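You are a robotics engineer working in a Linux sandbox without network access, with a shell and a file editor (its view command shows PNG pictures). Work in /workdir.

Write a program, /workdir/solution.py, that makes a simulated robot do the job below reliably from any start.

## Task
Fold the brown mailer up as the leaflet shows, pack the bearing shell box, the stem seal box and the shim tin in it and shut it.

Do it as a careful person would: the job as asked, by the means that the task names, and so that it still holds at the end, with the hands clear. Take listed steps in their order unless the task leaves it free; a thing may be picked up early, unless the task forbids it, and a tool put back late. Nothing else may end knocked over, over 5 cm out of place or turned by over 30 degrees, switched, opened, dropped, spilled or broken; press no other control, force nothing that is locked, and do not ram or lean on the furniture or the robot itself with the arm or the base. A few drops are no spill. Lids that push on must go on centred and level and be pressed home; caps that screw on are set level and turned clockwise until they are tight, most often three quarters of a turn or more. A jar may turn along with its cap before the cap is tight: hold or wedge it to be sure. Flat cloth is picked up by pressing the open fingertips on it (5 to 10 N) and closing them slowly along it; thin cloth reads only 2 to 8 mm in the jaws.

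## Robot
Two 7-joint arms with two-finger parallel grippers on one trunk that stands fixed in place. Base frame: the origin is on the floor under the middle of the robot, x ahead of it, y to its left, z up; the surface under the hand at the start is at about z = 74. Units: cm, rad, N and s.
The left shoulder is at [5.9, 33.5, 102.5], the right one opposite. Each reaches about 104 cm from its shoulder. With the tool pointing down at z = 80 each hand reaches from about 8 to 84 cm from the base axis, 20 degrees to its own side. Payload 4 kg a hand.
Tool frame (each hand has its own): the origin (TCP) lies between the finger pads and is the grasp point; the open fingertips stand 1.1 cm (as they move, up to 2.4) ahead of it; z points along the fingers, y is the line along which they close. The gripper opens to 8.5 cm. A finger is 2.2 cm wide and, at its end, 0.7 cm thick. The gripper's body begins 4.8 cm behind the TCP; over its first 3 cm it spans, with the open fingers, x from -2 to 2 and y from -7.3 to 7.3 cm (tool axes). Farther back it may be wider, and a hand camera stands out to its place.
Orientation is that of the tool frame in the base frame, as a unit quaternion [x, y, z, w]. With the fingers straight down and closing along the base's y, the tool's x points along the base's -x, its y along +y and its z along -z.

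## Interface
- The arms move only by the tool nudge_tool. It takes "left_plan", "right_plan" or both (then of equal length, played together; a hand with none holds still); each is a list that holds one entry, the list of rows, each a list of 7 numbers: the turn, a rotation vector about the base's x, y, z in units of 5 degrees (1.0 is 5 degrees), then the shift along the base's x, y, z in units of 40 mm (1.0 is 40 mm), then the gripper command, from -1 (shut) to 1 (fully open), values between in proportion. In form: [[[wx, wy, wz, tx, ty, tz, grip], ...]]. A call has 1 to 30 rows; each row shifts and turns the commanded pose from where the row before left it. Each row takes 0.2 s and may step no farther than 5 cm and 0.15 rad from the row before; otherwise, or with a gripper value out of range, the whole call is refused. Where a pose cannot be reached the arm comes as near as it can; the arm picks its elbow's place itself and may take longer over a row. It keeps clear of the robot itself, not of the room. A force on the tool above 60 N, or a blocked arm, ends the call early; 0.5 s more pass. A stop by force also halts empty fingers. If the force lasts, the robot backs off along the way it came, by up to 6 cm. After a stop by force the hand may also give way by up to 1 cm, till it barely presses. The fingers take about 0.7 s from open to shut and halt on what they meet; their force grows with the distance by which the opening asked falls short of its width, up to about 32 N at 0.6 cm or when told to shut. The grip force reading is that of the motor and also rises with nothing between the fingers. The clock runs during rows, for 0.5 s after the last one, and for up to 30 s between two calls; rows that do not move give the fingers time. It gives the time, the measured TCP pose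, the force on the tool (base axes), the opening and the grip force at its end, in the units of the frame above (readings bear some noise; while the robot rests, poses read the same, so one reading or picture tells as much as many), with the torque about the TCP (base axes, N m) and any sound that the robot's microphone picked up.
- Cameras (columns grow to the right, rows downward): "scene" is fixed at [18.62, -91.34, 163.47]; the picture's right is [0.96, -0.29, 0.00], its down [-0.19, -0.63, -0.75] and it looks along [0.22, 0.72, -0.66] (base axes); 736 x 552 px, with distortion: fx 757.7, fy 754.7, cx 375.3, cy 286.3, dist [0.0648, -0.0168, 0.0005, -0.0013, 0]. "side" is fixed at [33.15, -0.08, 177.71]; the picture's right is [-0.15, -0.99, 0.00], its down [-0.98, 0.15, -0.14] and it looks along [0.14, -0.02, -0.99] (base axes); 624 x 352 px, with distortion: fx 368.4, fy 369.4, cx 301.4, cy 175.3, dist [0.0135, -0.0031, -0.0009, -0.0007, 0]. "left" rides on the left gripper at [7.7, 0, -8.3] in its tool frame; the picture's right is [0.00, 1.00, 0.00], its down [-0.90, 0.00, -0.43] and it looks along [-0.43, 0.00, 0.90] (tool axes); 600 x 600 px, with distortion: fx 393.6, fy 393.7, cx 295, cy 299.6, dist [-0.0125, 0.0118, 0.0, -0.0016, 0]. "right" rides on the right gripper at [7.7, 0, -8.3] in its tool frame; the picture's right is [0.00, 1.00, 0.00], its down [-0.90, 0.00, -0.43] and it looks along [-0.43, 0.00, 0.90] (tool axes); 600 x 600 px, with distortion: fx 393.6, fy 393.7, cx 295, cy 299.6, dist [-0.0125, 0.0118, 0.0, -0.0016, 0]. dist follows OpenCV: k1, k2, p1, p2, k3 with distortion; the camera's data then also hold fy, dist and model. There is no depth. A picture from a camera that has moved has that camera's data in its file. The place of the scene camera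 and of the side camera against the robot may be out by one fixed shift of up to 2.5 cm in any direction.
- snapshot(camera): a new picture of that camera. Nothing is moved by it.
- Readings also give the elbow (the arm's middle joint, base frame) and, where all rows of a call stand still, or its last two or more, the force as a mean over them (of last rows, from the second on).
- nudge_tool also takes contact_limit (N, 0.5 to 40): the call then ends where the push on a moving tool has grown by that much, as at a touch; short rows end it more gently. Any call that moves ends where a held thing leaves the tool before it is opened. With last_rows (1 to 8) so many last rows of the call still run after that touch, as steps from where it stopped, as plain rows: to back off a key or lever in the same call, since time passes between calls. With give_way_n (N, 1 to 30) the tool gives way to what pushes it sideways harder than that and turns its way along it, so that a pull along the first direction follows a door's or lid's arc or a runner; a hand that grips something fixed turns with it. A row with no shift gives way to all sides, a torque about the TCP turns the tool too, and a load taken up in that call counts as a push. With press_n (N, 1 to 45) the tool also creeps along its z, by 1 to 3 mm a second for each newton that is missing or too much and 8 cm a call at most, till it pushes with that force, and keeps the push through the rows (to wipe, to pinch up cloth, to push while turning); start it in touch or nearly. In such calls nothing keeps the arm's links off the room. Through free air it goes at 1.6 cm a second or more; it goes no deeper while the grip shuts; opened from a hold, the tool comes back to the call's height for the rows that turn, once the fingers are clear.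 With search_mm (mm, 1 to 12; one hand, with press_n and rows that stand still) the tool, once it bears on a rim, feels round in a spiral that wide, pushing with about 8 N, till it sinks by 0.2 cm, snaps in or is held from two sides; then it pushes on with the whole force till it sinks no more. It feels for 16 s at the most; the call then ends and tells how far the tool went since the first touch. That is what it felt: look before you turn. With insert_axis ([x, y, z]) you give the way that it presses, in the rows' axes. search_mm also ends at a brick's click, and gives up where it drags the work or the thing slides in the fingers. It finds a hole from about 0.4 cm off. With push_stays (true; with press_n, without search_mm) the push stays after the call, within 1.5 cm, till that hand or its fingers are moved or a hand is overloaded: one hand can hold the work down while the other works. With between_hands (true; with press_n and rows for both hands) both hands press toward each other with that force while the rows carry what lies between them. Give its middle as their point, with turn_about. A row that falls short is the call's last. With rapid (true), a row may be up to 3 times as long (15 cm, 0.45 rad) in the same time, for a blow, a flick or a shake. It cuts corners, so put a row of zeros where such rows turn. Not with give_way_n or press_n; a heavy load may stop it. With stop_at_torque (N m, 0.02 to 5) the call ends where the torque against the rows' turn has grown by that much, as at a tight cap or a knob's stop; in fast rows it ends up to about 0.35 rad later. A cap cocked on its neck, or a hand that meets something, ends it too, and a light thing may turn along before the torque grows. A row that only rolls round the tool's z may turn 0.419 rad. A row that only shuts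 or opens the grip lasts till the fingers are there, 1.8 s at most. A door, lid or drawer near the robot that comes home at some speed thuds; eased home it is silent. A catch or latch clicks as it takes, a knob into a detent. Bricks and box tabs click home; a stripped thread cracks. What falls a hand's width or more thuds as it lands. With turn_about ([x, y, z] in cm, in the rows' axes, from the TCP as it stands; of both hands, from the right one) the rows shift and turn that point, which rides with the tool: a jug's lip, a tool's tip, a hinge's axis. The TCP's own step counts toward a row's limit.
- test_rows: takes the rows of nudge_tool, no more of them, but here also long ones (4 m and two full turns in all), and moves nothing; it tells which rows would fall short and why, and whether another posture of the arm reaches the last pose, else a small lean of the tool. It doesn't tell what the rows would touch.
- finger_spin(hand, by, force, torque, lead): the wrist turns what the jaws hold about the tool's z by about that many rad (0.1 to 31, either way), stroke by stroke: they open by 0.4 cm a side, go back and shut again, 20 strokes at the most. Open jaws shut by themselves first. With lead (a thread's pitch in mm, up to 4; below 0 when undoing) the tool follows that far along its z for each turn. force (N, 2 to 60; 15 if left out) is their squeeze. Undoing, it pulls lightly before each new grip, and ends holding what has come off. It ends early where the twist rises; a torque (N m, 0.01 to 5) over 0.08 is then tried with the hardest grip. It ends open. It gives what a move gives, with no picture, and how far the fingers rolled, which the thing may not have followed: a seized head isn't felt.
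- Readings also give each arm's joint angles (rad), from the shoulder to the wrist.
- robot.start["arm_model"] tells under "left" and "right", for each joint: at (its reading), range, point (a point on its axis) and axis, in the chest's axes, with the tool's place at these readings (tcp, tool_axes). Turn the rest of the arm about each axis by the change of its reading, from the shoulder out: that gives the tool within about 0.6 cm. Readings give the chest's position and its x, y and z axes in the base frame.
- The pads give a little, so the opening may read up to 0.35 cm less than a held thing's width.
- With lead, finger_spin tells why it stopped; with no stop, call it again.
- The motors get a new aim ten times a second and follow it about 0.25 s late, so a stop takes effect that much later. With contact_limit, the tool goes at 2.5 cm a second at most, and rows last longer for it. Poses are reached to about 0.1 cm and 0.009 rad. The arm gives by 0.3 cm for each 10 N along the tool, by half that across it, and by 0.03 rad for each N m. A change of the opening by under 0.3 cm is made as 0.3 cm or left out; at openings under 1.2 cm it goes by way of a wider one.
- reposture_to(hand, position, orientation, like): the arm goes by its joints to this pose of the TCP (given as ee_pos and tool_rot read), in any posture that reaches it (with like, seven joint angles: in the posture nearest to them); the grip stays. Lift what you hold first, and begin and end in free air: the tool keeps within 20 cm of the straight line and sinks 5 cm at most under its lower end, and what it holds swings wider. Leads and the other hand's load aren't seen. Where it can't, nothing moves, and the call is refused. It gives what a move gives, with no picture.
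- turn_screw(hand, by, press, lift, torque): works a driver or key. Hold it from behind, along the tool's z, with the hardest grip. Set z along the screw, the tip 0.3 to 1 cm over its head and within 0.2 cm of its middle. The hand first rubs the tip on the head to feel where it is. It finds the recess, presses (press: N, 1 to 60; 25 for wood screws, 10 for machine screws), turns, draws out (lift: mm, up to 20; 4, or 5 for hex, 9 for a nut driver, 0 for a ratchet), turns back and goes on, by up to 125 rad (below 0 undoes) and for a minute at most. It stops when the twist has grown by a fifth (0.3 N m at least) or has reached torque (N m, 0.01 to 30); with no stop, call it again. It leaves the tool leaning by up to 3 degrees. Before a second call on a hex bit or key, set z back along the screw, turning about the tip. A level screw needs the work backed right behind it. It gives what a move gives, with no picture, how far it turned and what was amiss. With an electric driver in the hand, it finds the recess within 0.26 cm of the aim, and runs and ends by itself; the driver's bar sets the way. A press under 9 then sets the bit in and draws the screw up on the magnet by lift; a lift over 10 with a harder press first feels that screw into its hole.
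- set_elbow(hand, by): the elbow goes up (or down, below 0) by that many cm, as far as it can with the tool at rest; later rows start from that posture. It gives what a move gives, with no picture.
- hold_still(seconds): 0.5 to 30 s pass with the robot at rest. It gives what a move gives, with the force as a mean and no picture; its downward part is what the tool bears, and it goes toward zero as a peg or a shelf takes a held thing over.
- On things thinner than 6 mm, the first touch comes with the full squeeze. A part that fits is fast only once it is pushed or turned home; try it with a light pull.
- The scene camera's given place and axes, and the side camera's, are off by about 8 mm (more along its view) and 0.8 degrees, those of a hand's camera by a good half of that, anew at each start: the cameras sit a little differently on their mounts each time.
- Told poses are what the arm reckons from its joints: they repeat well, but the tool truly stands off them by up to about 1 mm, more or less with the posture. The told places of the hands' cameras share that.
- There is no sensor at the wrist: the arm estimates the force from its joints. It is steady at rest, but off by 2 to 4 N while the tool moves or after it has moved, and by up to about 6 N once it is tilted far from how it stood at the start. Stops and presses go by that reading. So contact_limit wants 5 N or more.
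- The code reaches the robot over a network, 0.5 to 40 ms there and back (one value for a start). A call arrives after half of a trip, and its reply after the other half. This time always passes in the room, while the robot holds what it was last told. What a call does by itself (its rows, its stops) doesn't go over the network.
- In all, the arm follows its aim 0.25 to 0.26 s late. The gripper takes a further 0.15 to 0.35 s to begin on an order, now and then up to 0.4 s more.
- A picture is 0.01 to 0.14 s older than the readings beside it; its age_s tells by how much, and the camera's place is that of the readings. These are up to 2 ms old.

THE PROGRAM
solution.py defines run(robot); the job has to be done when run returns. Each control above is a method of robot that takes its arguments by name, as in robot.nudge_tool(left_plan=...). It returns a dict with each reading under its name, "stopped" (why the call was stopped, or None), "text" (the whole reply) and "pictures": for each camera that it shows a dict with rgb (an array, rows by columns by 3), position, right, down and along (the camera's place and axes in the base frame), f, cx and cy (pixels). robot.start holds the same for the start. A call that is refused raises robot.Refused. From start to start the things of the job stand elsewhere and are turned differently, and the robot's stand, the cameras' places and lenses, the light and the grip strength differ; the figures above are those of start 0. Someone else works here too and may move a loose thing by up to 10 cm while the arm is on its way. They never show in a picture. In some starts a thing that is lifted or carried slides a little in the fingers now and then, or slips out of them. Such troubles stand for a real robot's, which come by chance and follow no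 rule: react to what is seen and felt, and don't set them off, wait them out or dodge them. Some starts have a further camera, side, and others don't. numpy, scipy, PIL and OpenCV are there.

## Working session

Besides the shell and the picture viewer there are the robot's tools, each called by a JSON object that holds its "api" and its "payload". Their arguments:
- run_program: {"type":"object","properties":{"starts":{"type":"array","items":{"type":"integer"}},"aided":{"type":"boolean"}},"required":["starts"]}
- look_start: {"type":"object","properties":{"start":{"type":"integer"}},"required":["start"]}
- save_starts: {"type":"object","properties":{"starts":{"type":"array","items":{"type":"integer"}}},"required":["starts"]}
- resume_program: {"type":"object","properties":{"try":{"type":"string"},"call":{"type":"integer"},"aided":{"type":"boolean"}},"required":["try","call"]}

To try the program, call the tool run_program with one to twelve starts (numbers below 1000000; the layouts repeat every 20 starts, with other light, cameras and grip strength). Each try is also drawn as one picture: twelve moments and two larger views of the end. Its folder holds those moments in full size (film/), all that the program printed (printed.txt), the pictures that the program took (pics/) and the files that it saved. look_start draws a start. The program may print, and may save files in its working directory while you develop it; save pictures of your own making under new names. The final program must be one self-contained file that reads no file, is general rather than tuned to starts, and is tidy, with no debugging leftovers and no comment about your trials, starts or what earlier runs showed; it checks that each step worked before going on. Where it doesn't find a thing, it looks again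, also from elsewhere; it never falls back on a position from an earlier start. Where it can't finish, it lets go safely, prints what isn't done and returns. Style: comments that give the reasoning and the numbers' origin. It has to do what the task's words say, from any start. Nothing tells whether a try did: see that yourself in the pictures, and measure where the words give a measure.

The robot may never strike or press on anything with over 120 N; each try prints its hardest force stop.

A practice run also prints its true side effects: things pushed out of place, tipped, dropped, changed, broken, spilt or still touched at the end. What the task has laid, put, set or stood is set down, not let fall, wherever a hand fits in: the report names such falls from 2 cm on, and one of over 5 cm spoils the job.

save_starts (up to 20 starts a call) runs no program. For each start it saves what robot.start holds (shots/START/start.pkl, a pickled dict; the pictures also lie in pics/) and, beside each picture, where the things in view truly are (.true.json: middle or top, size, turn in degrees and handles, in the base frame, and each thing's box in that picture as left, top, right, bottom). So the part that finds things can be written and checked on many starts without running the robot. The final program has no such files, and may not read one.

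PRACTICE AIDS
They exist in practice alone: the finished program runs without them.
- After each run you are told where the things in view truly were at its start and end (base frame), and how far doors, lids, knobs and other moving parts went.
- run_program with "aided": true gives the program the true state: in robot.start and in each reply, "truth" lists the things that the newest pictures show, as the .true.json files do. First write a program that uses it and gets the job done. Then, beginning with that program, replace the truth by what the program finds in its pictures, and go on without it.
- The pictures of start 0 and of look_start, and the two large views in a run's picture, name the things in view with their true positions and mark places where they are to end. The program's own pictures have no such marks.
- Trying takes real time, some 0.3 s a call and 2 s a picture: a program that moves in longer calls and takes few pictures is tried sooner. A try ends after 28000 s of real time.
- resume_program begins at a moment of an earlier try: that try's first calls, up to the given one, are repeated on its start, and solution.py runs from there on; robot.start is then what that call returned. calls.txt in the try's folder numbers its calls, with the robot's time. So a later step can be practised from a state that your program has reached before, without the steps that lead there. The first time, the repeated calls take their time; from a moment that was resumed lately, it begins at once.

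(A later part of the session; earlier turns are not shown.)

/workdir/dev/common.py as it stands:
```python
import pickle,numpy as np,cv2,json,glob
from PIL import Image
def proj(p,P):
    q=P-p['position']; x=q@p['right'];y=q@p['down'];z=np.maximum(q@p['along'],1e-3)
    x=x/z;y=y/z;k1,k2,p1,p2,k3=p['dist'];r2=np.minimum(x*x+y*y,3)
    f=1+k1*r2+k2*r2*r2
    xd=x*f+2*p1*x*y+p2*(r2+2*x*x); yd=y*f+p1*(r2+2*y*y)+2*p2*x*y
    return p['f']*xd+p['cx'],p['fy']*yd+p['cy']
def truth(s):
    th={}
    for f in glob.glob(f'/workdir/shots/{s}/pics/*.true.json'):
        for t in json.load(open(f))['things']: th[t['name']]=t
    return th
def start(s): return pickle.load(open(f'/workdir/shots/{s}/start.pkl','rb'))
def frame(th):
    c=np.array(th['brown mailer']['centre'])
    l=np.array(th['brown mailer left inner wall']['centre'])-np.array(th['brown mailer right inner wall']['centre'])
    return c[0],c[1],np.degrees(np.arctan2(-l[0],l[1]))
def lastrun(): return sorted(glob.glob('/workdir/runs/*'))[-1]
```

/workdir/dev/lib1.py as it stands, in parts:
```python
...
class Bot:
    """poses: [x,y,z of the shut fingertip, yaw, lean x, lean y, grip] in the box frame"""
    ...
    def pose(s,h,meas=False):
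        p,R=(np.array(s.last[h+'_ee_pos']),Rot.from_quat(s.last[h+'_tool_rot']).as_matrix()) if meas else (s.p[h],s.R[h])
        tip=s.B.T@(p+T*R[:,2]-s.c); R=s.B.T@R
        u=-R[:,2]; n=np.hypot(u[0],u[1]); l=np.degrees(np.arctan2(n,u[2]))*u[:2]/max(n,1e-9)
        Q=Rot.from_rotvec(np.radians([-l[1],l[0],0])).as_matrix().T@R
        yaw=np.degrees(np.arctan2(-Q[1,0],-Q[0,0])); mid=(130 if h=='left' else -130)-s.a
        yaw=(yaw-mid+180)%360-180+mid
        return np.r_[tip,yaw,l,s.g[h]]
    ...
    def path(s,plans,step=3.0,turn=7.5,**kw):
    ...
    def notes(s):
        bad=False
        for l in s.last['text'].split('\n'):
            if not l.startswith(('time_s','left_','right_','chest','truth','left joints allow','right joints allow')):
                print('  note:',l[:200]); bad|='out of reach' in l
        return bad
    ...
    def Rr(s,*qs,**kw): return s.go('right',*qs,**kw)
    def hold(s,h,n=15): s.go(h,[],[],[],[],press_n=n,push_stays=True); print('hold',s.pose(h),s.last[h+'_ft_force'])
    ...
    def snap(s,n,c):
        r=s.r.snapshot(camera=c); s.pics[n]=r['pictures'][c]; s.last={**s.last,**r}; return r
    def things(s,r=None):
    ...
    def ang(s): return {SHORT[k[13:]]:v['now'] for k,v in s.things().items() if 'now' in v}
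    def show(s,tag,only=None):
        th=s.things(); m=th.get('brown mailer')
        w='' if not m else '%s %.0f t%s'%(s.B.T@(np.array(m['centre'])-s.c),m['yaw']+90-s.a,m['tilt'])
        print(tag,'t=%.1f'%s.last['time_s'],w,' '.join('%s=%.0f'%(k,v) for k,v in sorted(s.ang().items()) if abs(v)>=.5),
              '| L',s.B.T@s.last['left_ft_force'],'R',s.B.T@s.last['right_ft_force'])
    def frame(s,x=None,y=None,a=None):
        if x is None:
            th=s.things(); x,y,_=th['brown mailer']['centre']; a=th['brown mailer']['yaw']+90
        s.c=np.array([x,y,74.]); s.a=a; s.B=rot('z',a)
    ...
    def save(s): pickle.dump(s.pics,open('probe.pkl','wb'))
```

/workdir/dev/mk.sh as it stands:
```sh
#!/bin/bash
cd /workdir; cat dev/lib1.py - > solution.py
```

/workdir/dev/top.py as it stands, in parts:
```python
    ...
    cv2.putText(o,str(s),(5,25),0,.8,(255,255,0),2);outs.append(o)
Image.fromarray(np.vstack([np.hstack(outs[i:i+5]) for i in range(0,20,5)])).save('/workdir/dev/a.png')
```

```bash
cd /workdir; for r in 005_start8 006_start8 007_start8 008_start8; do echo "== $r"; sed -n '/^def run/,$p' runs/$r/solution.py; tail -n 22 runs/$r/printed.txt | cut -c1-170; done
```

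```text
== 005_start8
def run(robot):
    b=Bot(robot); b.frame()
    b.c=np.array([49.3,3.4,74.0]); b.a=1.9; b.B=rot('z',b.a)
    R0=Rdown(b.a)
    b.path({'right':[(b.W(3,-8,15),R0,-1)],'left':[(b.W(-8,8,25),R0,-1)]})
    b.snap('s0','left')
    b.go('right',b.W(3,-8,3.5))
    b.go('right',b.W(3,-8,1.5),contact_limit=6,step=0.2); print('touch',b.last['right_ee_pos'],b.last['right_ft_force'])
    b.r.hold_still(seconds=0.5)
    b.go('right',b.p['right']+[0,0,-0.25]); print('press',b.last['right_ee_pos'],b.last['right_ft_force'])
    b.go('left',b.W(-14.8,6,3.5))
    b.go('left',b.W(-14.8,6,1.5),contact_limit=6,step=0.2); print('touch',b.last['left_ee_pos'],b.last['left_ft_force'])
    for dz in (0.05,0.05,0.05,0.05,.05):
        b.go('left',b.p['left']+[0,0,dz]); print('up',b.p['left'],b.last['left_ee_pos'],b.last['left_ft_force'])
    b.snap('s1','left'); b.show('x')
    b.save()
  STOP stopped in row 7 (right hand): the force on the tool changed by as much as was asked; the commanded pose now lies on the row's line, as far along as the tool got
  note: stopped in row 7 (right hand): the force on the tool changed by as much as was asked; the commanded pose now lies on the row's line, as far along as the tool got
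touch [52.6, -4.47, 76.69] [0.0, -0.6, 1.0]
press [52.6, -4.47, 76.68] [-0.8, -1.2, 4.0]
  STOP stopped in row 8 (left hand): the force on the tool changed by as much as was asked; the commanded pose now lies on the row's line, as far along as the tool got
  note: stopped in row 8 (left hand): the force on the tool changed by as much as was asked; the commanded pose now lies on the row's line, as far along as the tool got
touch [34.32, 8.94, 76.41] [-1.5, 0.0, 0.5]
up [34.32  8.94 76.46] [34.31, 8.96, 76.41] [-1.7, 0.1, 0.1]
up [34.32  8.94 76.51] [34.31, 8.97, 76.52] [-1.8, -0.4, 0.1]
up [34.32  8.94 76.56] [34.31, 8.97, 76.51] [-1.8, -0.4, 0.0]
up [34.32  8.94 76.61] [34.3, 8.97, 76.62] [-1.5, 0.1, 0.1]
up [34.32  8.94 76.66] [34.3, 8.97, 76.61] [-1.5, 0.2, 0.1]
x t=14.9 [49.3, 3.4, 74.1] -88.0 0 B=0 F=-0 lfe=-0 lo=-0 Lid=-0 rbe=0 rfe=0 ri=-0 rw=0 ro=0 rt=-0 | FL [-1.5, 0.2, 0.1] FR [0.1, -0.4, 0.6]
== 006_start8
def run(robot):
    b=Bot(robot); b.frame()
    b.c=np.array([49.3,3.4,74.0]); b.a=1.9; b.B=rot('z',b.a)
    R0=Rdown(b.a)
    b.path({'right':[(b.W(3,-8,15),R0,-1)],'left':[(b.W(-8,8,25),R0,-1)]})
    b.snap('s0','left')
    b.go('right',b.W(3,-8,3.0))
    b.path({'right':[(None,None,-1)]*4},press_n=15,push_stays=True); print('press',b.last['right_ee_pos'],b.last['right_ft_force'])
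    T=2.41
    L=6.92
    def tip(th,push,under):
        t=np.radians(th)
        return b.W(-6.15-L*np.cos(t)-0.15*np.sin(t)-1.1+push,6,0.15+L*np.sin(t)-0.15*np.cos(t)-under+T)
    b.go('left',b.W(-14.8,6,3.5))
    b.go('left',b.W(-14.8,6,T+0.03),step=0.5); print(b.last['left_ee_pos']); b.show('low')
    b.go('left',tip(0,0.2,-0.03),step=0.3); print(b.last['left_ee_pos']);b.show('push')
    for a in (5,10,15,20,25,30):
        b.go('left',tip(a,0.2,-0.03),step=0.3); b.show('lift %d'%a)
    b.snap('s1','left');b.snap('s2','scene')
    b.go('left',b.W(-15,6,T+3)); b.show('released')
    for i in range(3):
        b.last=b.r.hold_still(seconds=3); b.show('wait')
    b.save()
press [52.55, -4.48, 76.65] [-3.4, -4.0, 14.8]
[34.25, 8.89, 76.47]
low t=8.3 [49.3, 3.4, 74.1] -88.0 0 B=0 F=0 lfe=0 lo=-0 Lid=-0 rbe=0 rfe=0 ri=-0 rw=0 ro=0 rt=-0 | FL [-1.8, 1.2, -3.0] FR [-3.3, -3.9, 14.8]
[34.99, 9.05, 76.43]
push t=9.4 [49.3, 3.4, 74.1] -88.0 0 B=0 F=-0 lfe=0 lo=0 Lid=0 rbe=0 rfe=0 ri=-0 rw=0 ro=0 rt=-0 | FL [-4.8, 1.0, -0.6] FR [-2.6, -3.4, 14.3]
lift 5 t=11.3 [49.4, 3.4, 74.1] -88.0 0 B=0 F=1 lfe=0 lo=0 Lid=-0 rbe=0 rfe=0 ri=-0 rw=0 ro=0 rt=-0 | FL [-1.5, -0.3, -0.1] FR [-2.6, -3.5, 14.7]
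lift 10 t=12.4 [49.4, 3.4, 74.1] -88.0 0 B=0 F=1 lfe=0 lo=0 Lid=-0 rbe=0 rfe=0 ri=-0 rw=0 ro=0 rt=-0 | FL [-1.1, -1.3, -0.7] FR [-2.6, -3.4, 14.6]
lift 15 t=13.6 [49.4, 3.4, 74.1] -88.0 0 B=0 F=1 lfe=0 lo=0 Lid=-0 rbe=0 rfe=0 ri=-0 rw=0 ro=0 rt=-0 | FL [0.1, -1.7, -1.5] FR [-2.5, -3.5, 14.6]
lift 20 t=14.7 [49.4, 3.4, 74.1] -88.0 0 B=0 F=1 lfe=0 lo=0 Lid=-0 rbe=0 rfe=0 ri=-0 rw=0 ro=0 rt=-0 | FL [-0.7, -1.7, -0.5] FR [-2.5, -3.4, 14.6]
lift 25 t=15.8 [49.4, 3.4, 74.1] -88.0 0 B=0 F=1 lfe=0 lo=0 Lid=-0 rbe=0 rfe=0 ri=-0 rw=0 ro=0 rt=-0 | FL [-1.5, -0.2, -0.7] FR [-2.6, -3.4, 14.6]
lift 30 t=16.9 [49.4, 3.4, 74.1] -88.0 0 B=0 F=1 lfe=0 lo=0 Lid=-0 rbe=0 rfe=0 ri=-0 rw=0 ro=0 rt=-0 | FL [-2.9, -0.9, -0.9] FR [-2.5, -3.3, 14.5]
released t=17.7 [49.4, 3.4, 74.1] -88.0 0 B=0 F=1 lfe=0 lo=0 Lid=-0 rbe=0 rfe=0 ri=-0 rw=0 ro=0 rt=-0 | FL [-2.5, 0.0, 0.7] FR [-2.5, -3.4, 14.4]
wait t=21.2 [49.4, 3.4, 74.1] -88.0 0 B=0 F=1 lfe=0 lo=0 Lid=-0 rbe=0 rfe=0 ri=-0 rw=0 ro=0 rt=-0 | FL [-2.2, 0.2, 0.5] FR [-2.5, -3.3, 14.6]
wait t=24.7 [49.4, 3.4, 74.1] -88.0 0 B=0 F=1 lfe=0 lo=0 Lid=-0 rbe=0 rfe=0 ri=-0 rw=0 ro=0 rt=-0 | FL [-2.2, 0.2, 0.5] FR [-2.3, -3.2, 14.4]
wait t=28.2 [49.4, 3.4, 74.1] -88.0 0 B=0 F=1 lfe=0 lo=0 Lid=-0 rbe=0 rfe=0 ri=-0 rw=0 ro=0 rt=-0 | FL [-2.1, 0.1, 0.5] FR [-2.3, -3.2, 14.5]
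== 007_start8
def run(robot):
    b=Bot(robot); b.frame()
    b.c=np.array([49.3,3.4,74.0]); b.a=1.9; b.B=rot('z',b.a)
    R0=Rdown(b.a)
    b.path({'right':[(b.W(4,-12,25),Rdown(-180),1)],'left':[(b.W(-10,8,25),R0,-1)]})
    b.snap('s0','left')
    b.go('right',b.W(4,0,2.0))
    b.path({'right':[(None,None,1)]*4},press_n=20,push_stays=True); print('press',b.last['right_ee_pos'],b.last['right_ft_force'])
    T=2.41
    L=6.92
    def tip(th,push,under):
        t=np.radians(th)
        return b.W(-6.15-L*np.cos(t)-0.15*np.sin(t)-1.1+push,3,0.15+L*np.sin(t)-0.15*np.cos(t)-under+T)
    for push in (0.3,0.5):
        b.go('left',b.W(-14.8,3,3.5))
        b.go('left',b.W(-14.8,3,T),step=0.5); print(b.last['left_ee_pos']); b.show('low')
        b.go('left',tip(0,push,0),step=0.3); print(b.last['left_ee_pos']);b.show('push')
        for a in (2,5,10,20,30):
            b.go('left',tip(a,push+a*.003,0),step=0.3); b.show('lift %d'%a)
        b.snap('s1','left')
        b.go('left',b.W(-15,3,T+3)); b.show('released')
        b.last=b.r.hold_still(seconds=3); b.show('wait')
        if b.things()['brown mailer front wall']['now']>5: break
    b.save()
[40.0, 12.72, 80.16]
low t=9.5 [49.3, 3.4, 74.1] -88.0 0 B=0 F=0 lfe=0 li=-0 lo=-0 lt=-0 rbe=0 rfe=0 ri=-0 ro=0 rt=0 | FL [-1.8, -0.2, 0.3] FR [-4.4, -3.3, 19.5]
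[40.95, 12.76, 80.2]
push t=10.8 [49.3, 3.4, 74.1] -88.0 0 B=0 F=0 lfe=0 li=-0 lo=-0 lt=-0 rbe=0 rfe=0 ri=-0 ro=0 rt=0 | FL [-2.0, -0.5, -0.1] FR [-4.3, -3.1, 19.5]
lift 2 t=11.5 [49.3, 3.4, 74.1] -88.0 0 B=0 F=0 lfe=0 li=-0 lo=-0 lt=-0 rbe=0 rfe=0 ri=-0 ro=0 rt=0 | FL [-3.1, -0.8, 0.2] FR [-4.2, -3.2, 19.6]
lift 5 t=12.4 [49.3, 3.4, 74.1] -88.0 0 B=0 F=0 lfe=0 li=-0 lo=-0 lt=-0 rbe=0 rfe=0 ri=-0 ro=0 rt=0 | FL [-2.7, -0.7, 0.3] FR [-4.2, -3.1, 19.5]
lift 10 t=13.5 [49.3, 3.4, 74.1] -88.0 0 B=0 F=0 lfe=0 li=-0 lo=-0 lt=-0 rbe=0 rfe=0 ri=-0 ro=0 rt=0 | FL [-1.1, -1.5, -1.5] FR [-4.2, -3.1, 19.6]
lift 20 t=15.0 [49.3, 3.4, 74.1] -88.0 0 B=0 F=0 lfe=0 li=-0 lo=-0 lt=-0 rbe=0 rfe=0 ri=-0 ro=0 rt=0 | FL [0.2, -0.9, -0.6] FR [-4.1, -3.0, 19.5]
lift 30 t=16.5 [49.3, 3.4, 74.1] -88.0 0 B=0 F=0 lfe=0 li=-0 lo=-0 lt=-0 rbe=0 rfe=0 ri=-0 ro=0 rt=0 | FL [-1.2, -0.9, -1.3] FR [-4.1, -3.0, 19.5]
released t=17.2 [49.3, 3.4, 74.1] -88.0 0 B=0 F=0 lfe=0 li=-0 lo=-0 lt=-0 rbe=0 rfe=0 ri=-0 ro=0 rt=0 | FL [0.2, -0.7, -1.2] FR [-4.1, -2.9, 19.4]
wait t=20.7 [49.3, 3.4, 74.1] -88.0 0 B=0 F=0 lfe=0 li=-0 lo=-0 lt=-0 rbe=0 rfe=0 ri=-0 ro=0 rt=0 | FL [0.1, -0.6, -1.2] FR [-4.0, -2.8, 19.4]
[39.97, 12.71, 80.19]
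low t=22.5 [49.3, 3.4, 74.1] -88.0 0 B=0 F=0 lfe=0 li=-0 lo=-0 lt=-0 rbe=0 rfe=0 ri=-0 ro=0 rt=0 | FL [-0.8, 1.9, -1.4] FR [-3.9, -2.7, 19.4]
[41.16, 12.72, 80.21]
push t=23.8 [49.3, 3.4, 74.1] -88.0 0 B=0 F=0 lfe=0 li=-0 lo=-0 lt=-0 rbe=0 rfe=0 ri=-0 ro=0 rt=0 | FL [0.2, 2.3, -1.2] FR [-3.9, -2.7, 19.4]
lift 2 t=24.5 [49.3, 3.4, 74.1] -88.0 0 B=0 F=0 lfe=0 li=-0 lo=-0 lt=-0 rbe=0 rfe=0 ri=-0 ro=0 rt=0 | FL [-0.8, 1.8, -1.9] FR [-3.8, -2.7, 19.3]
lift 5 t=25.4 [49.3, 3.4, 74.1] -88.0 0 B=0 F=0 lfe=0 li=-0 lo=-0 lt=-0 rbe=0 rfe=0 ri=-0 ro=0 rt=0 | FL [-1.0, 1.3, -0.4] FR [-3.8, -2.8, 19.3]
lift 10 t=26.5 [49.3, 3.4, 74.1] -88.0 0 B=0 F=0 lfe=0 li=-0 lo=-0 lt=-0 rbe=0 rfe=0 ri=-0 ro=0 rt=0 | FL [-0.2, 1.8, -0.5] FR [-3.7, -2.6, 19.3]
lift 20 t=28.0 [49.3, 3.4, 74.1] -88.0 0 B=0 F=0 lfe=0 li=-0 lo=-0 lt=-0 rbe=0 rfe=0 ri=-0 ro=0 rt=0 | FL [-0.3, 2.3, -1.2] FR [-3.6, -2.7, 19.2]
lift 30 t=29.5 [49.3, 3.4, 74.1] -88.0 0 B=0 F=0 lfe=0 li=-0 lo=-0 lt=-0 rbe=0 rfe=0 ri=-0 ro=0 rt=0 | FL [-0.8, 1.1, -1.3] FR [-3.6, -2.6, 19.3]
released t=30.3 [49.3, 3.4, 74.1] -88.0 0 B=0 F=0 lfe=0 li=-0 lo=-0 lt=-0 rbe=0 rfe=0 ri=-0 ro=0 rt=0 | FL [0.0, -0.5, 0.2] FR [-3.4, -2.5, 19.2]
wait t=33.8 [49.3, 3.4, 74.1] -88.0 0 B=0 F=0 lfe=0 li=-0 lo=-0 lt=-0 rbe=0 rfe=0 ri=-0 ro=0 rt=0 | FL [-0.4, -0.6, 0.1] FR [-3.3, -2.6, 19.3]
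== 008_start8
def run(robot):
    b=Bot(robot); b.frame(49.3,3.4,1.9)
    b.path({'right':[[4,-14,22,-180,0,0,1]],'left':[[-10,8,22,0,0,0,-1]]})
    b.snap('s0','left')
    b.L([-16,5,8])
    b.Rr([4,-2,-.5]); b.hold('right',20)
    L=6.92
    def tip(th,push,under):
        t=np.radians(th)
        return [-6.15-L*np.cos(t)-0.15*np.sin(t)-1.1+push,2,0.15+L*np.sin(t)-0.15*np.cos(t)-under]
    for push in (0.3,0.5):
        b.L([-14.8,2,1])
        b.L([-14.8,2,0],step=0.5); print(b.pose('left',1)); b.show('low')
        b.L(tip(0,push,0),step=0.3); print(b.pose('left',1));b.show('push')
        for a in (2,5,10,20,30):
            b.L(tip(a,push+a*.003,0),step=0.3); b.show('lift %d'%a)
        b.snap('s1','left')
        b.L([-15,2,3]); b.show('released')
        b.wait(3); b.show('wait')
        if b.ang()['F']>5: break
    b.save()
[-14.83   2.     0.05  -0.41   0.11  -0.23  -1.  ]
low t=14.2 [0.  0.  0.1] 0 t0  | L [-0.81 -0.17 -1.6 ] R [-5.68 -2.31 20.8 ]
[-14.09   2.08   0.02  -0.41   0.34  -0.35  -1.  ]
push t=15.5 [ 0.1 -0.   0.1] 0 t0  | L [-3.97  0.93 -0.6 ] R [-3.82 -0.47 19.2 ]
lift 2 t=16.2 [ 0.1 -0.   0.1] 0 t0 F=1 | L [-2.89  0.4  -2.9 ] R [-3.71 -0.38 19.3 ]
lift 5 t=17.2 [ 0.1 -0.   0.1] 0 t0 F=4 | L [-3.3   0.01 -3.3 ] R [-3.41 -0.19 19.2 ]
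lift 10 t=18.3 [ 0.1 -0.   0.1] 0 t0 F=0 | L [-0.6  -0.08 -2.3 ] R [-3.4  -0.09 19.3 ]
lift 20 t=19.8 [0.1 0.1 0.1] 0 t0 F=0 | L [-2.06  1.37 -2.2 ] R [-3.3  -0.09 19.2 ]
lift 30 t=21.3 [0.1 0.1 0.1] 0 t0 F=0 | L [-1.08  0.54 -2.3 ] R [-3.2  -0.09 19.2 ]
released t=22.1 [0.1 0.1 0.1] 0 t0 F=0 | L [-1.35  1.65 -0.8 ] R [-3.1 -0.1 19.3]
wait t=25.6 [0.1 0.1 0.1] 0 t0 F=0 | L [-1.54  1.85 -1.2 ] R [-3.1  0.  19.2]
[-14.87   2.02  -0.01  -0.41   0.22  -0.35  -1.  ]
low t=27.3 [0.1 0.1 0.1] 0 t0 F=0 | L [0.16 1.7  0.2 ] R [-2.8   0.09 19.  ]
[-14.05   2.01  -0.03  -0.07   0.11  -0.    -1.  ]
push t=28.8 [0.1 0.1 0.1] 0 t0  | L [-6.04  2.    3.6 ] R [-2.49  0.28 18.8 ]
lift 2 t=29.5 [0.2  0.09 0.1 ] 0 t0 F=1 | L [-4.26  1.34 -1.8 ] R [-2.19  0.37 18.7 ]
lift 5 t=30.4 [0.2  0.09 0.1 ] -1 t0 F=4 | L [-4.1   0.04 -2.  ] R [-1.88  0.56 18.6 ]
lift 10 t=31.5 [0.2  0.09 0.2 ] -1 t0 F=8 | L [-5.66  1.29 -3.4 ] R [-1.78  0.56 18.7 ]
lift 20 t=33.0 [0.2  0.09 0.1 ] -1 t0  | L [ 0.52  0.58 -1.3 ] R [-1.3   0.14 19.2 ]
lift 30 t=34.5 [0.2  0.09 0.1 ] -1 t0  | L [-0.3  -0.09 -1.9 ] R [-1.3   0.14 19.2 ]
released t=35.2 [0.2  0.09 0.1 ] -1 t0  | L [ 0.74 -1.73 -2.9 ] R [-1.3   0.14 19.  ]
wait t=38.7 [0.2  0.09 0.1 ] -1 t0  | L [ 0.84 -1.83 -3.  ] R [-1.2   0.14 19.2 ]
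```

```bash
cd /workdir; dev/mk.sh <<'E'
def run(robot):
    b=Bot(robot); b.frame(49.3,3.4,1.9)
    b.path({'right':[[4,-14,22,-90,0,0,-1]],'left':[[-10,8,22,0,0,0,-1]]})
    b.snap('s0','side')
    b.L([-16,4,8])
    b.Rr([3,2,.6]); b.hold('right',30)
    L=6.92
    def tip(th,push):
        t=np.radians(th); r=L-push
        return [-6.15-r*np.cos(t)-0.15*np.sin(t)-1.1,3,0.15+r*np.sin(t)-0.15*np.cos(t)]
    for push in (0.8,1.2):
        b.L([-15,3,1])
        b.L([-15,3,0],step=0.5); print(b.pose('left',1)); b.show('low')
        b.L(tip(0,push),step=0.3); print(b.pose('left',1));b.show('push')
        for a in (5,10,20,30,40,50,60):
            b.L(tip(a,push),step=0.5); b.show('lift %d'%a)
            if b.ang()['F']<a-15: break
        b.snap('s1','left')
        b.L([-15,3,None]); b.show('released')
        if b.ang()['F']>10: break
    b.save()
E
```

```text
(no output)
```

{"api": "run_program", "payload": {"starts": [8], "aided": true}}

```text
start 8: the program ran to its end; ended at 24 s after 22 calls; force stops 0; side effects: mailer is still touched; picture: runs/017_start8/film.png
truly, at the start (base frame, cm): brown mailer middle [49.3, 3.4, 74.1], turned -88.0 degrees; bearing shell box middle [43.7, -29.4, 74.8], turned -174.0 degrees; brown mailer inside top [49.7, 3.4, 74.3], turned -88.0 degrees; stem seal box middle [58.2, 35.8, 74.8], turned 175.0 degrees; shim tin middle [72.9, -16.8, 74.8], turned -79.0 degrees; brown mailer right inner wall middle [50.0, -17.9, 74.2], turned to 0.0 degrees (shut 90.0, open 0.0); brown mailer right wall top middle [49.8, -14.2, 74.2], turned to 0.0 degrees (shut 90.0, open 0.0); brown mailer right outer wall middle [49.7, -10.4, 74.1], turned to -0.0 degrees (shut 90.0, open 0.0); brown mailer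 right front ear middle [40.2, -9.7, 74.2], turned to -0.0 degrees (shut 90.0, open 0.0); brown mailer left inner wall middle [48.6, 24.7, 74.1], turned to 0.0 degrees (shut 90.0, open 0.0); brown mailer left wall top middle [48.7, 21.0, 74.1], turned to 0.0 degrees (shut 90.0, open 0.0); brown mailer left outer wall middle [48.8, 17.2, 74.1], turned to -0.0 degrees (shut 90.0, open 0.0); brown mailer right back ear middle [59.2, -9.1, 74.1], turned to 0.0 degrees (shut 90.0, open 0.0); brown mailer left back ear middle [58.3, 16.4, 74.1], turned to 0.0 degrees (shut 90.0, open 0.0); brown mailer left front ear middle [39.4, 15.8, 74.1], turned to -0.0 degrees (shut 90.0, open 0.0); brown mailer left lid wing middle [68.0, 15.8, 74.1], turned to 0.0 degrees (shut 90.0, open 0.0)
truly, at the end (base frame, cm): brown mailer middle [49.8, 3.6, 74.1], turned -88.0 degrees; bearing shell box middle [43.7, -29.4, 74.8], turned -174.0 degrees; brown mailer inside top [50.2, 3.6, 74.3], turned -88.0 degrees; stem seal box middle [58.2, 35.8, 74.8], turned 175.0 degrees; shim tin middle [72.9, -16.8, 74.8], turned -79.0 degrees; brown mailer back wall middle [59.4, 3.9, 74.1], turned to 0.0 degrees (shut 90.0, open 0.0); brown mailer front wall middle [40.3, 3.4, 74.3], turned to 2.4 degrees (shut 90.0, open 0.0); brown mailer left outer wall middle [49.5, 17.4, 74.2], turned to 0.1 degrees (shut 90.0, open 0.0); brown mailer left back ear middle [59.0, 16.6, 74.2], turned to 0.2 degrees (shut 90.0, open 0.0); brown mailer left front ear middle [40.0, 16.1, 74.3], turned to 0.0 degrees (shut 90.0, open 0.0); brown mailer left wall top middle [49.4, 21.2, 74.2], turned to -0.0 degrees (shut 90.0, open 0.0); brown mailer right outer wall middle [50.2, -10.2, 74.1], turned to 0.0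 degrees (shut 90.0, open 0.0); brown mailer lid middle [68.9, 4.1, 74.2], turned to 0.0 degrees (shut 90.0, open 0.0); brown mailer right back ear middle [59.6, -8.9, 74.2], turned to 0.0 degrees (shut 90.0, open 0.0); brown mailer right front ear middle [40.7, -9.4, 74.3], turned to 0.0 degrees (shut 90.0, open 0.0); brown mailer left lid wing middle [68.6, 15.9, 74.2], turned to 0.0 degrees (shut 90.0, open 0.0)
truly, parts that move: brown mailer right inner wall turns from 90 (shut) to 0 (open) degrees: 0 at the start, 0 to 0 on the way, 0 at the end; brown mailer right wall top turns from 90 (shut) to 0 (open) degrees: 0 at the start, 0 to 0 on the way, 0 at the end; brown mailer right outer wall turns from 90 (shut) to 0 (open) degrees: -0 at the start, -0 to 0.1 on the way, 0 at the end; brown mailer right front ear turns from 90 (shut) to 0 (open) degrees: -0 at the start, -0 to -0 on the way, 0 at the end; brown mailer left inner wall turns from 90 (shut) to 0 (open) degrees: 0 at the start, 0 to 0 on the way, 0 at the end; brown mailer left wall top turns from 90 (shut) to 0 (open) degrees: 0 at the start, 0 to 0 on the way, -0 at the end; brown mailer left outer wall turns from 90 (shut) to 0 (open) degrees: -0 at the start, -0 to 0.1 on the way, 0.1 at the end; brown mailer right back ear turns from 90 (shut) to 0 (open) degrees: 0 at the start, 0 to 0 on the way, 0 at the end
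hold [  2.96   2.09   0.21 -89.96  -0.08  -0.08  -1.  ] [-8.3, -5.5, 27.8]
[-15.12   2.99   0.09  -0.07  -0.    -0.    -1.  ]
low t=10.4 [0.  0.  0.1] 0 t0  | L [-1.73 -0.94 -0.2 ] R [-8.89 -5.61 29.6 ]
[-13.95   3.13   0.11  -0.3    0.57  -0.13  -1.  ]
push t=12.2 [0.2  0.09 0.1 ] 0 t0  | L [-11.21  -0.13   2.  ] R [-5.27 -5.03 28.9 ]
lift 5 t=13.1 [0.3  0.09 0.1 ] 0 t0 F=3 | L [-9.81 -0.07 -3.  ] R [-4.55 -4.45 27.9 ]
lift 10 t=14.0 [0.3  0.09 0.1 ] 0 t0 F=8 | L [-8.98  0.9  -4.8 ] R [-3.94 -4.27 29.2 ]
lift 20 t=15.1 [0.3  0.09 0.1 ] 0 t0  | L [-0.  -0.1  0.3] R [-3.95 -4.37 29.1 ]
released t=15.8 [0.3  0.09 0.1 ] 0 t0  | L [-1.47  0.95 -0.1 ] R [-4.05 -4.37 29.3 ]
[-15.02   3.05   0.1   -0.07  -0.    -0.    -1.  ]
low t=18.1 [0.31 0.19 0.1 ] 0 t0  | L [-1.88  0.56 -1.1 ] R [-3.84 -4.27 29.  ]
[-13.72   3.08   0.1   -0.41   0.91  -0.25  -1.  ]
push t=20.0 [0.41 0.19 0.1 ] 0 t0  | L [-13.85   1.76   3.1 ] R [-2.49 -2.72 27.2 ]
lift 5 t=20.7 [0.51 0.18 0.1 ] 0 t0 F=3 | L [-11.27   1.17  -1.6 ] R [-3.21 -3.4  28.9 ]
lift 10 t=21.4 [0.51 0.18 0.1 ] 0 t0 F=7 | L [-10.85   1.66  -3.4 ] R [-3.31 -3.29 29.2 ]
lift 20 t=22.4 [0.51 0.18 0.1 ] 0 t0 F=15 | L [-11.12   2.67  -2.8 ] R [-2.49 -2.72 28.7 ]
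lift 30 t=23.2 [0.51 0.18 0.1 ] 0 t0 F=2 | L [0.44 1.09 0.2 ] R [-2.19 -2.63 28.5 ]
released t=24.0 [0.51 0.18 0.1 ] 0 t0 F=2 | L [ 0.73  0.88 -1.3 ] R [-2.7  -3.01 29.2 ]
```

```bash
cd /workdir; dev/mk.sh <<'E'
def run(robot):
    b=Bot(robot); b.frame(49.3,3.4,1.9)
    b.path({'right':[[4,-14,22,-90,0,0,-1]],'left':[[-10,8,22,0,0,0,-1]]})
    b.snap('s0','side')
    b.L([-16,4,8])
    b.Rr([3,2,.6]); b.hold('right',35)
    L=6.92
    def tip(th,push):
        t=np.radians(th); r=L
        return [-6.15-r*np.cos(t)-0.15*np.sin(t)-1.1+push,3,-.1+r*np.sin(t)]
    for push,angs in ((1.0,(8,20,35,50)),(1.4,(8,20,35,50)),(1.4,(20,50))):
        b.L([-15,3,1])
        b.L([-15,3,-.1],step=0.5); print(b.pose('left',1)); b.show('low')
        b.L(tip(0,push),step=0.5); print(b.pose('left',1));b.show('push')
        b.L(*[tip(a,push) for a in angs],step=5); b.show('lift'); print(b.pose('left',1))
        b.L([-15,3,None]); b.show('released')
        if b.ang()['F']>10: break
    b.save()
E
```

```text
(no output)
```

{"api": "run_program", "payload": {"starts": [8], "aided": true}}

```text
start 8: the program ran to its end; ended at 27 s after 20 calls; force stops 1, the hardest at 60 N; side effects: mailer is still touched; picture: runs/018_start8/film.png
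truly, at the start (base frame, cm): brown mailer middle [49.3, 3.4, 74.1], turned -88.0 degrees; bearing shell box middle [43.7, -29.4, 74.8], turned -174.0 degrees; brown mailer inside top [49.7, 3.4, 74.3], turned -88.0 degrees; stem seal box middle [58.2, 35.8, 74.8], turned 175.0 degrees; shim tin middle [72.9, -16.8, 74.8], turned -79.0 degrees; brown mailer right inner wall middle [50.0, -17.9, 74.2], turned to 0.0 degrees (shut 90.0, open 0.0); brown mailer right wall top middle [49.8, -14.2, 74.2], turned to 0.0 degrees (shut 90.0, open 0.0); brown mailer right outer wall middle [49.7, -10.4, 74.1], turned to -0.0 degrees (shut 90.0, open 0.0); brown mailer right front ear middle [40.2, -9.7, 74.2], turned to -0.0 degrees (shut 90.0, open 0.0); brown mailer left inner wall middle [48.6, 24.7, 74.1], turned to 0.0 degrees (shut 90.0, open 0.0); brown mailer left wall top middle [48.7, 21.0, 74.1], turned to 0.0 degrees (shut 90.0, open 0.0); brown mailer left outer wall middle [48.8, 17.2, 74.1], turned to -0.0 degrees (shut 90.0, open 0.0); brown mailer right back ear middle [59.2, -9.1, 74.1], turned to 0.0 degrees (shut 90.0, open 0.0); brown mailer left back ear middle [58.3, 16.4, 74.1], turned to 0.0 degrees (shut 90.0, open 0.0); brown mailer left front ear middle [39.4, 15.8, 74.1], turned to -0.0 degrees (shut 90.0, open 0.0); brown mailer left lid wing middle [68.0, 15.8, 74.1], turned to 0.0 degrees (shut 90.0, open 0.0)
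truly, at the end (base frame, cm): brown mailer middle [50.6, 3.6, 74.1], turned -89.0 degrees; bearing shell box middle [43.7, -29.4, 74.8], turned -174.0 degrees; brown mailer inside top [51.0, 3.6, 74.3], turned -89.0 degrees; stem seal box middle [58.2, 35.8, 74.8], turned 175.0 degrees; shim tin middle [72.9, -16.8, 74.8], turned -79.0 degrees; brown mailer back wall middle [60.2, 3.8, 74.1], turned to -0.0 degrees (shut 90.0, open 0.0); brown mailer front wall middle [41.1, 3.4, 74.2], turned to 0.8 degrees (shut 90.0, open 0.0); brown mailer left outer wall middle [50.3, 17.4, 74.2], turned to 0.0 degrees (shut 90.0, open 0.0); brown mailer left back ear middle [59.8, 16.6, 74.2], turned to 0.0 degrees (shut 90.0, open 0.0); brown mailer left front ear middle [40.9, 16.1, 74.2], turned to 0.0 degrees (shut 90.0, open 0.0); brown mailer left wall top middle [50.2, 21.2, 74.2], turned to -0.0 degrees (shut 90.0, open 0.0); brown mailer right outer wall middle [51.0, -10.2, 74.2], turned to 0.0 degrees (shut 90.0, open 0.0); brown mailer right back ear middle [60.4, -8.9, 74.2], turned to 0.0 degrees (shut 90.0, open 0.0); brown mailer lid middle [69.7, 4.1, 74.2], turned to 0.0 degrees (shut 90.0, open 0.0); brown mailer right front ear middle [41.5, -9.4, 74.2], turned to 0.0 degrees (shut 90.0, open 0.0); brown mailer left inner wall middle [50.1, 24.9, 74.2], turned to -0.0 degrees (shut 90.0, open 0.0)
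truly, parts that move: brown mailer right inner wall turns from 90 (shut) to 0 (open) degrees: 0 at the start, 0 to 0 on the way, 0 at the end; brown mailer right wall top turns from 90 (shut) to 0 (open) degrees: 0 at the start, 0 to 0 on the way, 0 at the end; brown mailer right outer wall turns from 90 (shut) to 0 (open) degrees: -0 at the start, -0 to 0.1 on the way, 0 at the end; brown mailer right front ear turns from 90 (shut) to 0 (open) degrees: -0 at the start, -0 to -0 on the way, 0 at the end; brown mailer left inner wall turns from 90 (shut) to 0 (open) degrees: 0 at the start, 0 to 0 on the way, -0 at the end; brown mailer left wall top turns from 90 (shut) to 0 (open) degrees: 0 at the start, 0 to 0 on the way, -0 at the end; brown mailer left outer wall turns from 90 (shut) to 0 (open) degrees: -0 at the start, -0 to -0 on the way, 0 at the end; brown mailer right back ear turns from 90 (shut) to 0 (open) degrees: 0 at the start, 0 to 0 on the way, 0 at the end
hold [  2.97   2.09   0.2  -89.96  -0.24  -0.08  -1.  ] [-9.3, -6.4, 30.9]
[-15.05   3.03   0.05  -0.07  -0.    -0.    -1.  ]
low t=11.2 [0.  0.  0.1] 0 t0  | L [-1.06  1.24  1.4 ] R [-10.33  -6.86  34.2 ]
  note: stops so far: 1, the hardest at 60 N
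  note: stopped in row 4 (right hand): the force on the tool passed its limit at 60 N (the readings are from after the stop); the commanded pose is now the measured one
[-14.1    3.02   0.    -0.07   0.     0.11  -1.  ]
push t=12.4 [0.1 0.1 0.1] 0 t0  | L [-1.32 -0.46 -0.1 ] R [-1.71 -0.24  4.4 ]
  note: stops so far: 1, the hardest at 60 N
lift t=14.4 [0.9  0.07 0.1 ] 0 t0  | L [-1.27  0.94 -1.6 ] R [ 2.09 -0.37  2.8 ]
[-10.96   2.99   5.09  -0.07  -0.    -0.    -1.  ]
  note: stops so far: 1, the hardest at 60 N
released t=15.4 [0.9  0.07 0.1 ] 0 t0  | L [-1.59  0.25 -1.1 ] R [ 1.89 -0.36  3.1 ]
  note: stops so far: 1, the hardest at 60 N
  note: stops so far: 1, the hardest at 60 N
[-15.14   2.95  -0.01  -0.18  -0.    -0.    -1.  ]
low t=18.1 [0.9  0.07 0.1 ] 0 t0  | L [-2.4   0.08  2.3 ] R [ 1.79 -0.36  3.1 ]
  note: stops so far: 1, the hardest at 60 N
[-13.17   2.97  -0.02  -0.3    0.23  -0.    -1.  ]
push t=19.6 [1.   0.07 0.1 ] 0 t0  | L [-7.89  0.56  3.8 ] R [2.22 0.63 3.  ]
  note: stops so far: 1, the hardest at 60 N
lift t=20.9 [1.31 0.16 0.1 ] -1 t0  | L [-0.9   0.03 -1.1 ] R [ 1.   -0.13  4.4 ]
[-10.46   2.93   5.22  -0.18   0.     0.11  -1.  ]
  note: stops so far: 1, the hardest at 60 N
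released t=21.8 [1.31 0.16 0.1 ] -1 t0  | L [ 0.75  1.38 -1.  ] R [ 1.1  -0.14  4.4 ]
  note: stops so far: 1, the hardest at 60 N
  note: stops so far: 1, the hardest at 60 N
[-14.99   2.97  -0.01  -0.07  -0.    -0.    -1.  ]
low t=23.8 [1.31 0.16 0.1 ] -1 t0  | L [-0.05  1.4   2.8 ] R [ 1.   -0.13  4.3 ]
  note: stops so far: 1, the hardest at 60 N
[-12.93   2.91  -0.03  -0.18   0.12   0.11  -1.  ]
push t=25.4 [1.31 0.16 0.1 ] -1 t0  | L [-5.41 -0.32  6.9 ] R [ 1.1  -0.04  4.2 ]
  note: stops so far: 1, the hardest at 60 N
lift t=26.4 [1.31 0.16 0.1 ] -1 t0 F=1 | L [ 0.07  2.1  -0.8 ] R [0.6  0.08 3.4 ]
[-10.43   2.98   5.1   -0.07   0.     0.11  -1.  ]
  note: stops so far: 1, the hardest at 60 N
released t=27.3 [1.31 0.16 0.1 ] -1 t0 F=1 | L [-0.04  1.9  -0.9 ] R [0.71 0.18 3.3 ]
```

```bash
cd /workdir; sed -i "s/b.hold('right',35)/b.hold('right',26)/" solution.py; sed -i "s/'left joints allow','right joints allow')/'left joints allow','right joints allow','stops so far')/" solution.py dev/lib1.py
```

```text
(no output)
```

{"api": "run_program", "payload": {"starts": [8], "aided": true}}

```text
start 8: the program ran to its end; ended at 20 s after 15 calls; force stops 0; side effects: mailer is still touched; picture: runs/019_start8/film.png
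truly, at the start (base frame, cm): brown mailer middle [49.3, 3.4, 74.1], turned -88.0 degrees; bearing shell box middle [43.7, -29.4, 74.8], turned -174.0 degrees; brown mailer inside top [49.7, 3.4, 74.3], turned -88.0 degrees; stem seal box middle [58.2, 35.8, 74.8], turned 175.0 degrees; shim tin middle [72.9, -16.8, 74.8], turned -79.0 degrees; brown mailer right inner wall middle [50.0, -17.9, 74.2], turned to 0.0 degrees (shut 90.0, open 0.0); brown mailer right wall top middle [49.8, -14.2, 74.2], turned to 0.0 degrees (shut 90.0, open 0.0); brown mailer right outer wall middle [49.7, -10.4, 74.1], turned to -0.0 degrees (shut 90.0, open 0.0); brown mailer right front ear middle [40.2, -9.7, 74.2], turned to -0.0 degrees (shut 90.0, open 0.0); brown mailer left inner wall middle [48.6, 24.7, 74.1], turned to 0.0 degrees (shut 90.0, open 0.0); brown mailer left wall top middle [48.7, 21.0, 74.1], turned to 0.0 degrees (shut 90.0, open 0.0); brown mailer left outer wall middle [48.8, 17.2, 74.1], turned to -0.0 degrees (shut 90.0, open 0.0); brown mailer right back ear middle [59.2, -9.1, 74.1], turned to 0.0 degrees (shut 90.0, open 0.0); brown mailer left back ear middle [58.3, 16.4, 74.1], turned to 0.0 degrees (shut 90.0, open 0.0); brown mailer left front ear middle [39.4, 15.8, 74.1], turned to -0.0 degrees (shut 90.0, open 0.0); brown mailer left lid wing middle [68.0, 15.8, 74.1], turned to 0.0 degrees (shut 90.0, open 0.0)
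truly, at the end (base frame, cm): brown mailer middle [50.0, 3.6, 74.1], turned -89.0 degrees; bearing shell box middle [43.7, -29.4, 74.8], turned -174.0 degrees; brown mailer inside top [50.4, 3.7, 74.3], turned -89.0 degrees; stem seal box middle [58.2, 35.8, 74.8], turned 175.0 degrees; shim tin middle [72.9, -16.8, 74.8], turned -79.0 degrees; brown mailer back wall middle [59.6, 3.9, 74.2], turned to 0.1 degrees (shut 90.0, open 0.0); brown mailer front wall middle [40.6, 3.4, 75.3], turned to 20.2 degrees (shut 90.0, open 0.0); brown mailer left outer wall middle [49.7, 17.4, 74.2], turned to 0.2 degrees (shut 90.0, open 0.0); brown mailer left back ear middle [59.2, 16.6, 74.2], turned to 0.1 degrees (shut 90.0, open 0.0); brown mailer left front ear middle [40.4, 16.2, 75.3], turned to 0.0 degrees (shut 90.0, open 0.0); brown mailer left wall top middle [49.6, 21.2, 74.2], turned to -0.1 degrees (shut 90.0, open 0.0); brown mailer right outer wall middle [50.3, -10.2, 74.2], turned to 0.2 degrees (shut 90.0, open 0.0); brown mailer lid middle [69.0, 4.1, 74.2], turned to 0.1 degrees (shut 90.0, open 0.0); brown mailer right back ear middle [59.8, -8.9, 74.2], turned to 0.0 degrees (shut 90.0, open 0.0); brown mailer right front ear middle [41.0, -9.3, 75.3], turned to 0.0 degrees (shut 90.0, open 0.0); brown mailer left lid wing middle [68.8, 15.9, 74.2], turned to 0.0 degrees (shut 90.0, open 0.0)
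truly, parts that move: brown mailer right inner wall turns from 90 (shut) to 0 (open) degrees: 0 at the start, 0 to 0 on the way, 0 at the end; brown mailer right wall top turns from 90 (shut) to 0 (open) degrees: 0 at the start, 0 to 0 on the way, 0 at the end; brown mailer right outer wall turns from 90 (shut) to 0 (open) degrees: -0 at the start, -0 to 0.3 on the way, 0.2 at the end; brown mailer right front ear turns from 90 (shut) to 0 (open) degrees: -0 at the start, -0 to -0 on the way, 0 at the end; brown mailer left inner wall turns from 90 (shut) to 0 (open) degrees: 0 at the start, 0 to 0 on the way, 0 at the end; brown mailer left wall top turns from 90 (shut) to 0 (open) degrees: 0 at the start, -0.1 to 0 on the way, -0.1 at the end; brown mailer left outer wall turns from 90 (shut) to 0 (open) degrees: -0 at the start, -0 to 0.4 on the way, 0.2 at the end; brown mailer right back ear turns from 90 (shut) to 0 (open) degrees: 0 at the start, 0 to 0 on the way, 0 at the end
hold [  2.99   2.09   0.22 -89.79  -0.    -0.16  -1.  ] [-7.1, -4.3, 24.7]
[-15.09   3.07  -0.01   0.05  -0.    -0.    -1.  ]
low t=10.5 [0.  0.  0.1] 0 t0  | L [-1.02 -0.47 -0.2 ] R [-7.65 -4.45 26.3 ]
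[-13.89   3.1    0.    -0.18   0.69  -0.13  -1.  ]
push t=11.8 [0.3  0.09 0.1 ] 0 t0  | L [-12.18   0.9    2.3 ] R [-1.62 -3.45 23.7 ]
lift t=13.1 [0.41 0.19 0.1 ] 0 t0  | L [-0.29  0.41 -2.6 ] R [-1.95 -4.64 25.4 ]
[-10.87   2.99   5.26   0.05   0.     0.11  -1.  ]
released t=14.0 [0.41 0.19 0.1 ] 0 t0  | L [-0.85  1.43 -1.9 ] R [-1.75 -4.64 25.4 ]
[-15.1    2.96   0.     0.05  -0.    -0.    -1.  ]
low t=16.1 [0.41 0.19 0.1 ] 0 t0  | L [-0.21 -0.29  2.1 ] R [-1.85 -4.54 25.6 ]
[-13.66   3.03  -0.01  -0.3    0.91  -0.25  -1.  ]
push t=17.6 [0.51 0.18 0.1 ] 0 t0  | L [-15.19   0.4    7.2 ] R [-0.32 -3.69 23.9 ]
lift t=18.9 [0.71 0.18 0.1 ] -1 t0 F=50 | L [-11.93   2.3    4.2 ] R [ 2.15 -1.67 24.2 ]
[-11.03   3.09   5.38  -0.07   0.68  -0.24  -1.  ]
released t=20.0 [0.71 0.18 0.1 ] -1 t0 F=20 | L [-2.06  1.27  0.  ] R [ 1.74 -1.96 25.1 ]
```

```bash
cd /workdir/dev; cat > top2.py <<'E'
from common import *
S=3;outs=[]
for s in range(20):
    d=start(s);th=truth(s)
    X,Y=np.meshgrid(np.arange(110,10,-1/S),np.arange(62,-62,-1/S),indexing='ij')
    P=np.dstack([X,Y,X*0+74.1])
    p=d['pictures']['side'];u,v=proj(p,P)
    o=cv2.remap(p['rgb'],u.astype('f4'),v.astype('f4'),cv2.INTER_CUBIC)
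    p=d['pictures']['scene'];u2,v2=proj(p,P)
    o2=cv2.remap(p['rgb'],u2.astype('f4'),v2.astype('f4'),cv2.INTER_CUBIC)
    m=(u<1)|(v<1)|(u>622)|(v>350); o[m]=o2[m]
    px=lambda x,y:(int((62-y)*S),int((110-x)*S))
    x,y,a=frame(th); r=np.radians(a); B=np.array([[np.cos(r),-np.sin(r)],[np.sin(r),np.cos(r)]])
    ol=np.array([(-13,15.8),(-6.3,15.8),(-6,25),(6,25),(6.3,15.8),(22.4,15.3),(25,9),(31.4,8)]); ol=np.vstack([ol,(ol*[1,-1])[::-1]])@B.T+[x,y]
    cv2.polylines(o,[np.array([px(*q) for q in ol])],True,(255,128,0),1)
    for n,c in (('bearing shell box',(255,0,0)),('stem seal box',(0,0,255)),('shim tin',(255,255,0))):
        if n in th: cv2.circle(o,px(*th[n]['centre'][:2]),10,c,2)
    cv2.drawMarker(o,px(50,0),(0,255,0))
    cv2.putText(o,str(s),(5,25),0,.8,(255,255,0),2);outs.append(o)
Image.fromarray(np.vstack([np.hstack(outs[i:i+5]) for i in range(0,20,5)])).save('/workdir/dev/a.png')
E
python3 top2.py
```

```text
(no output)
```

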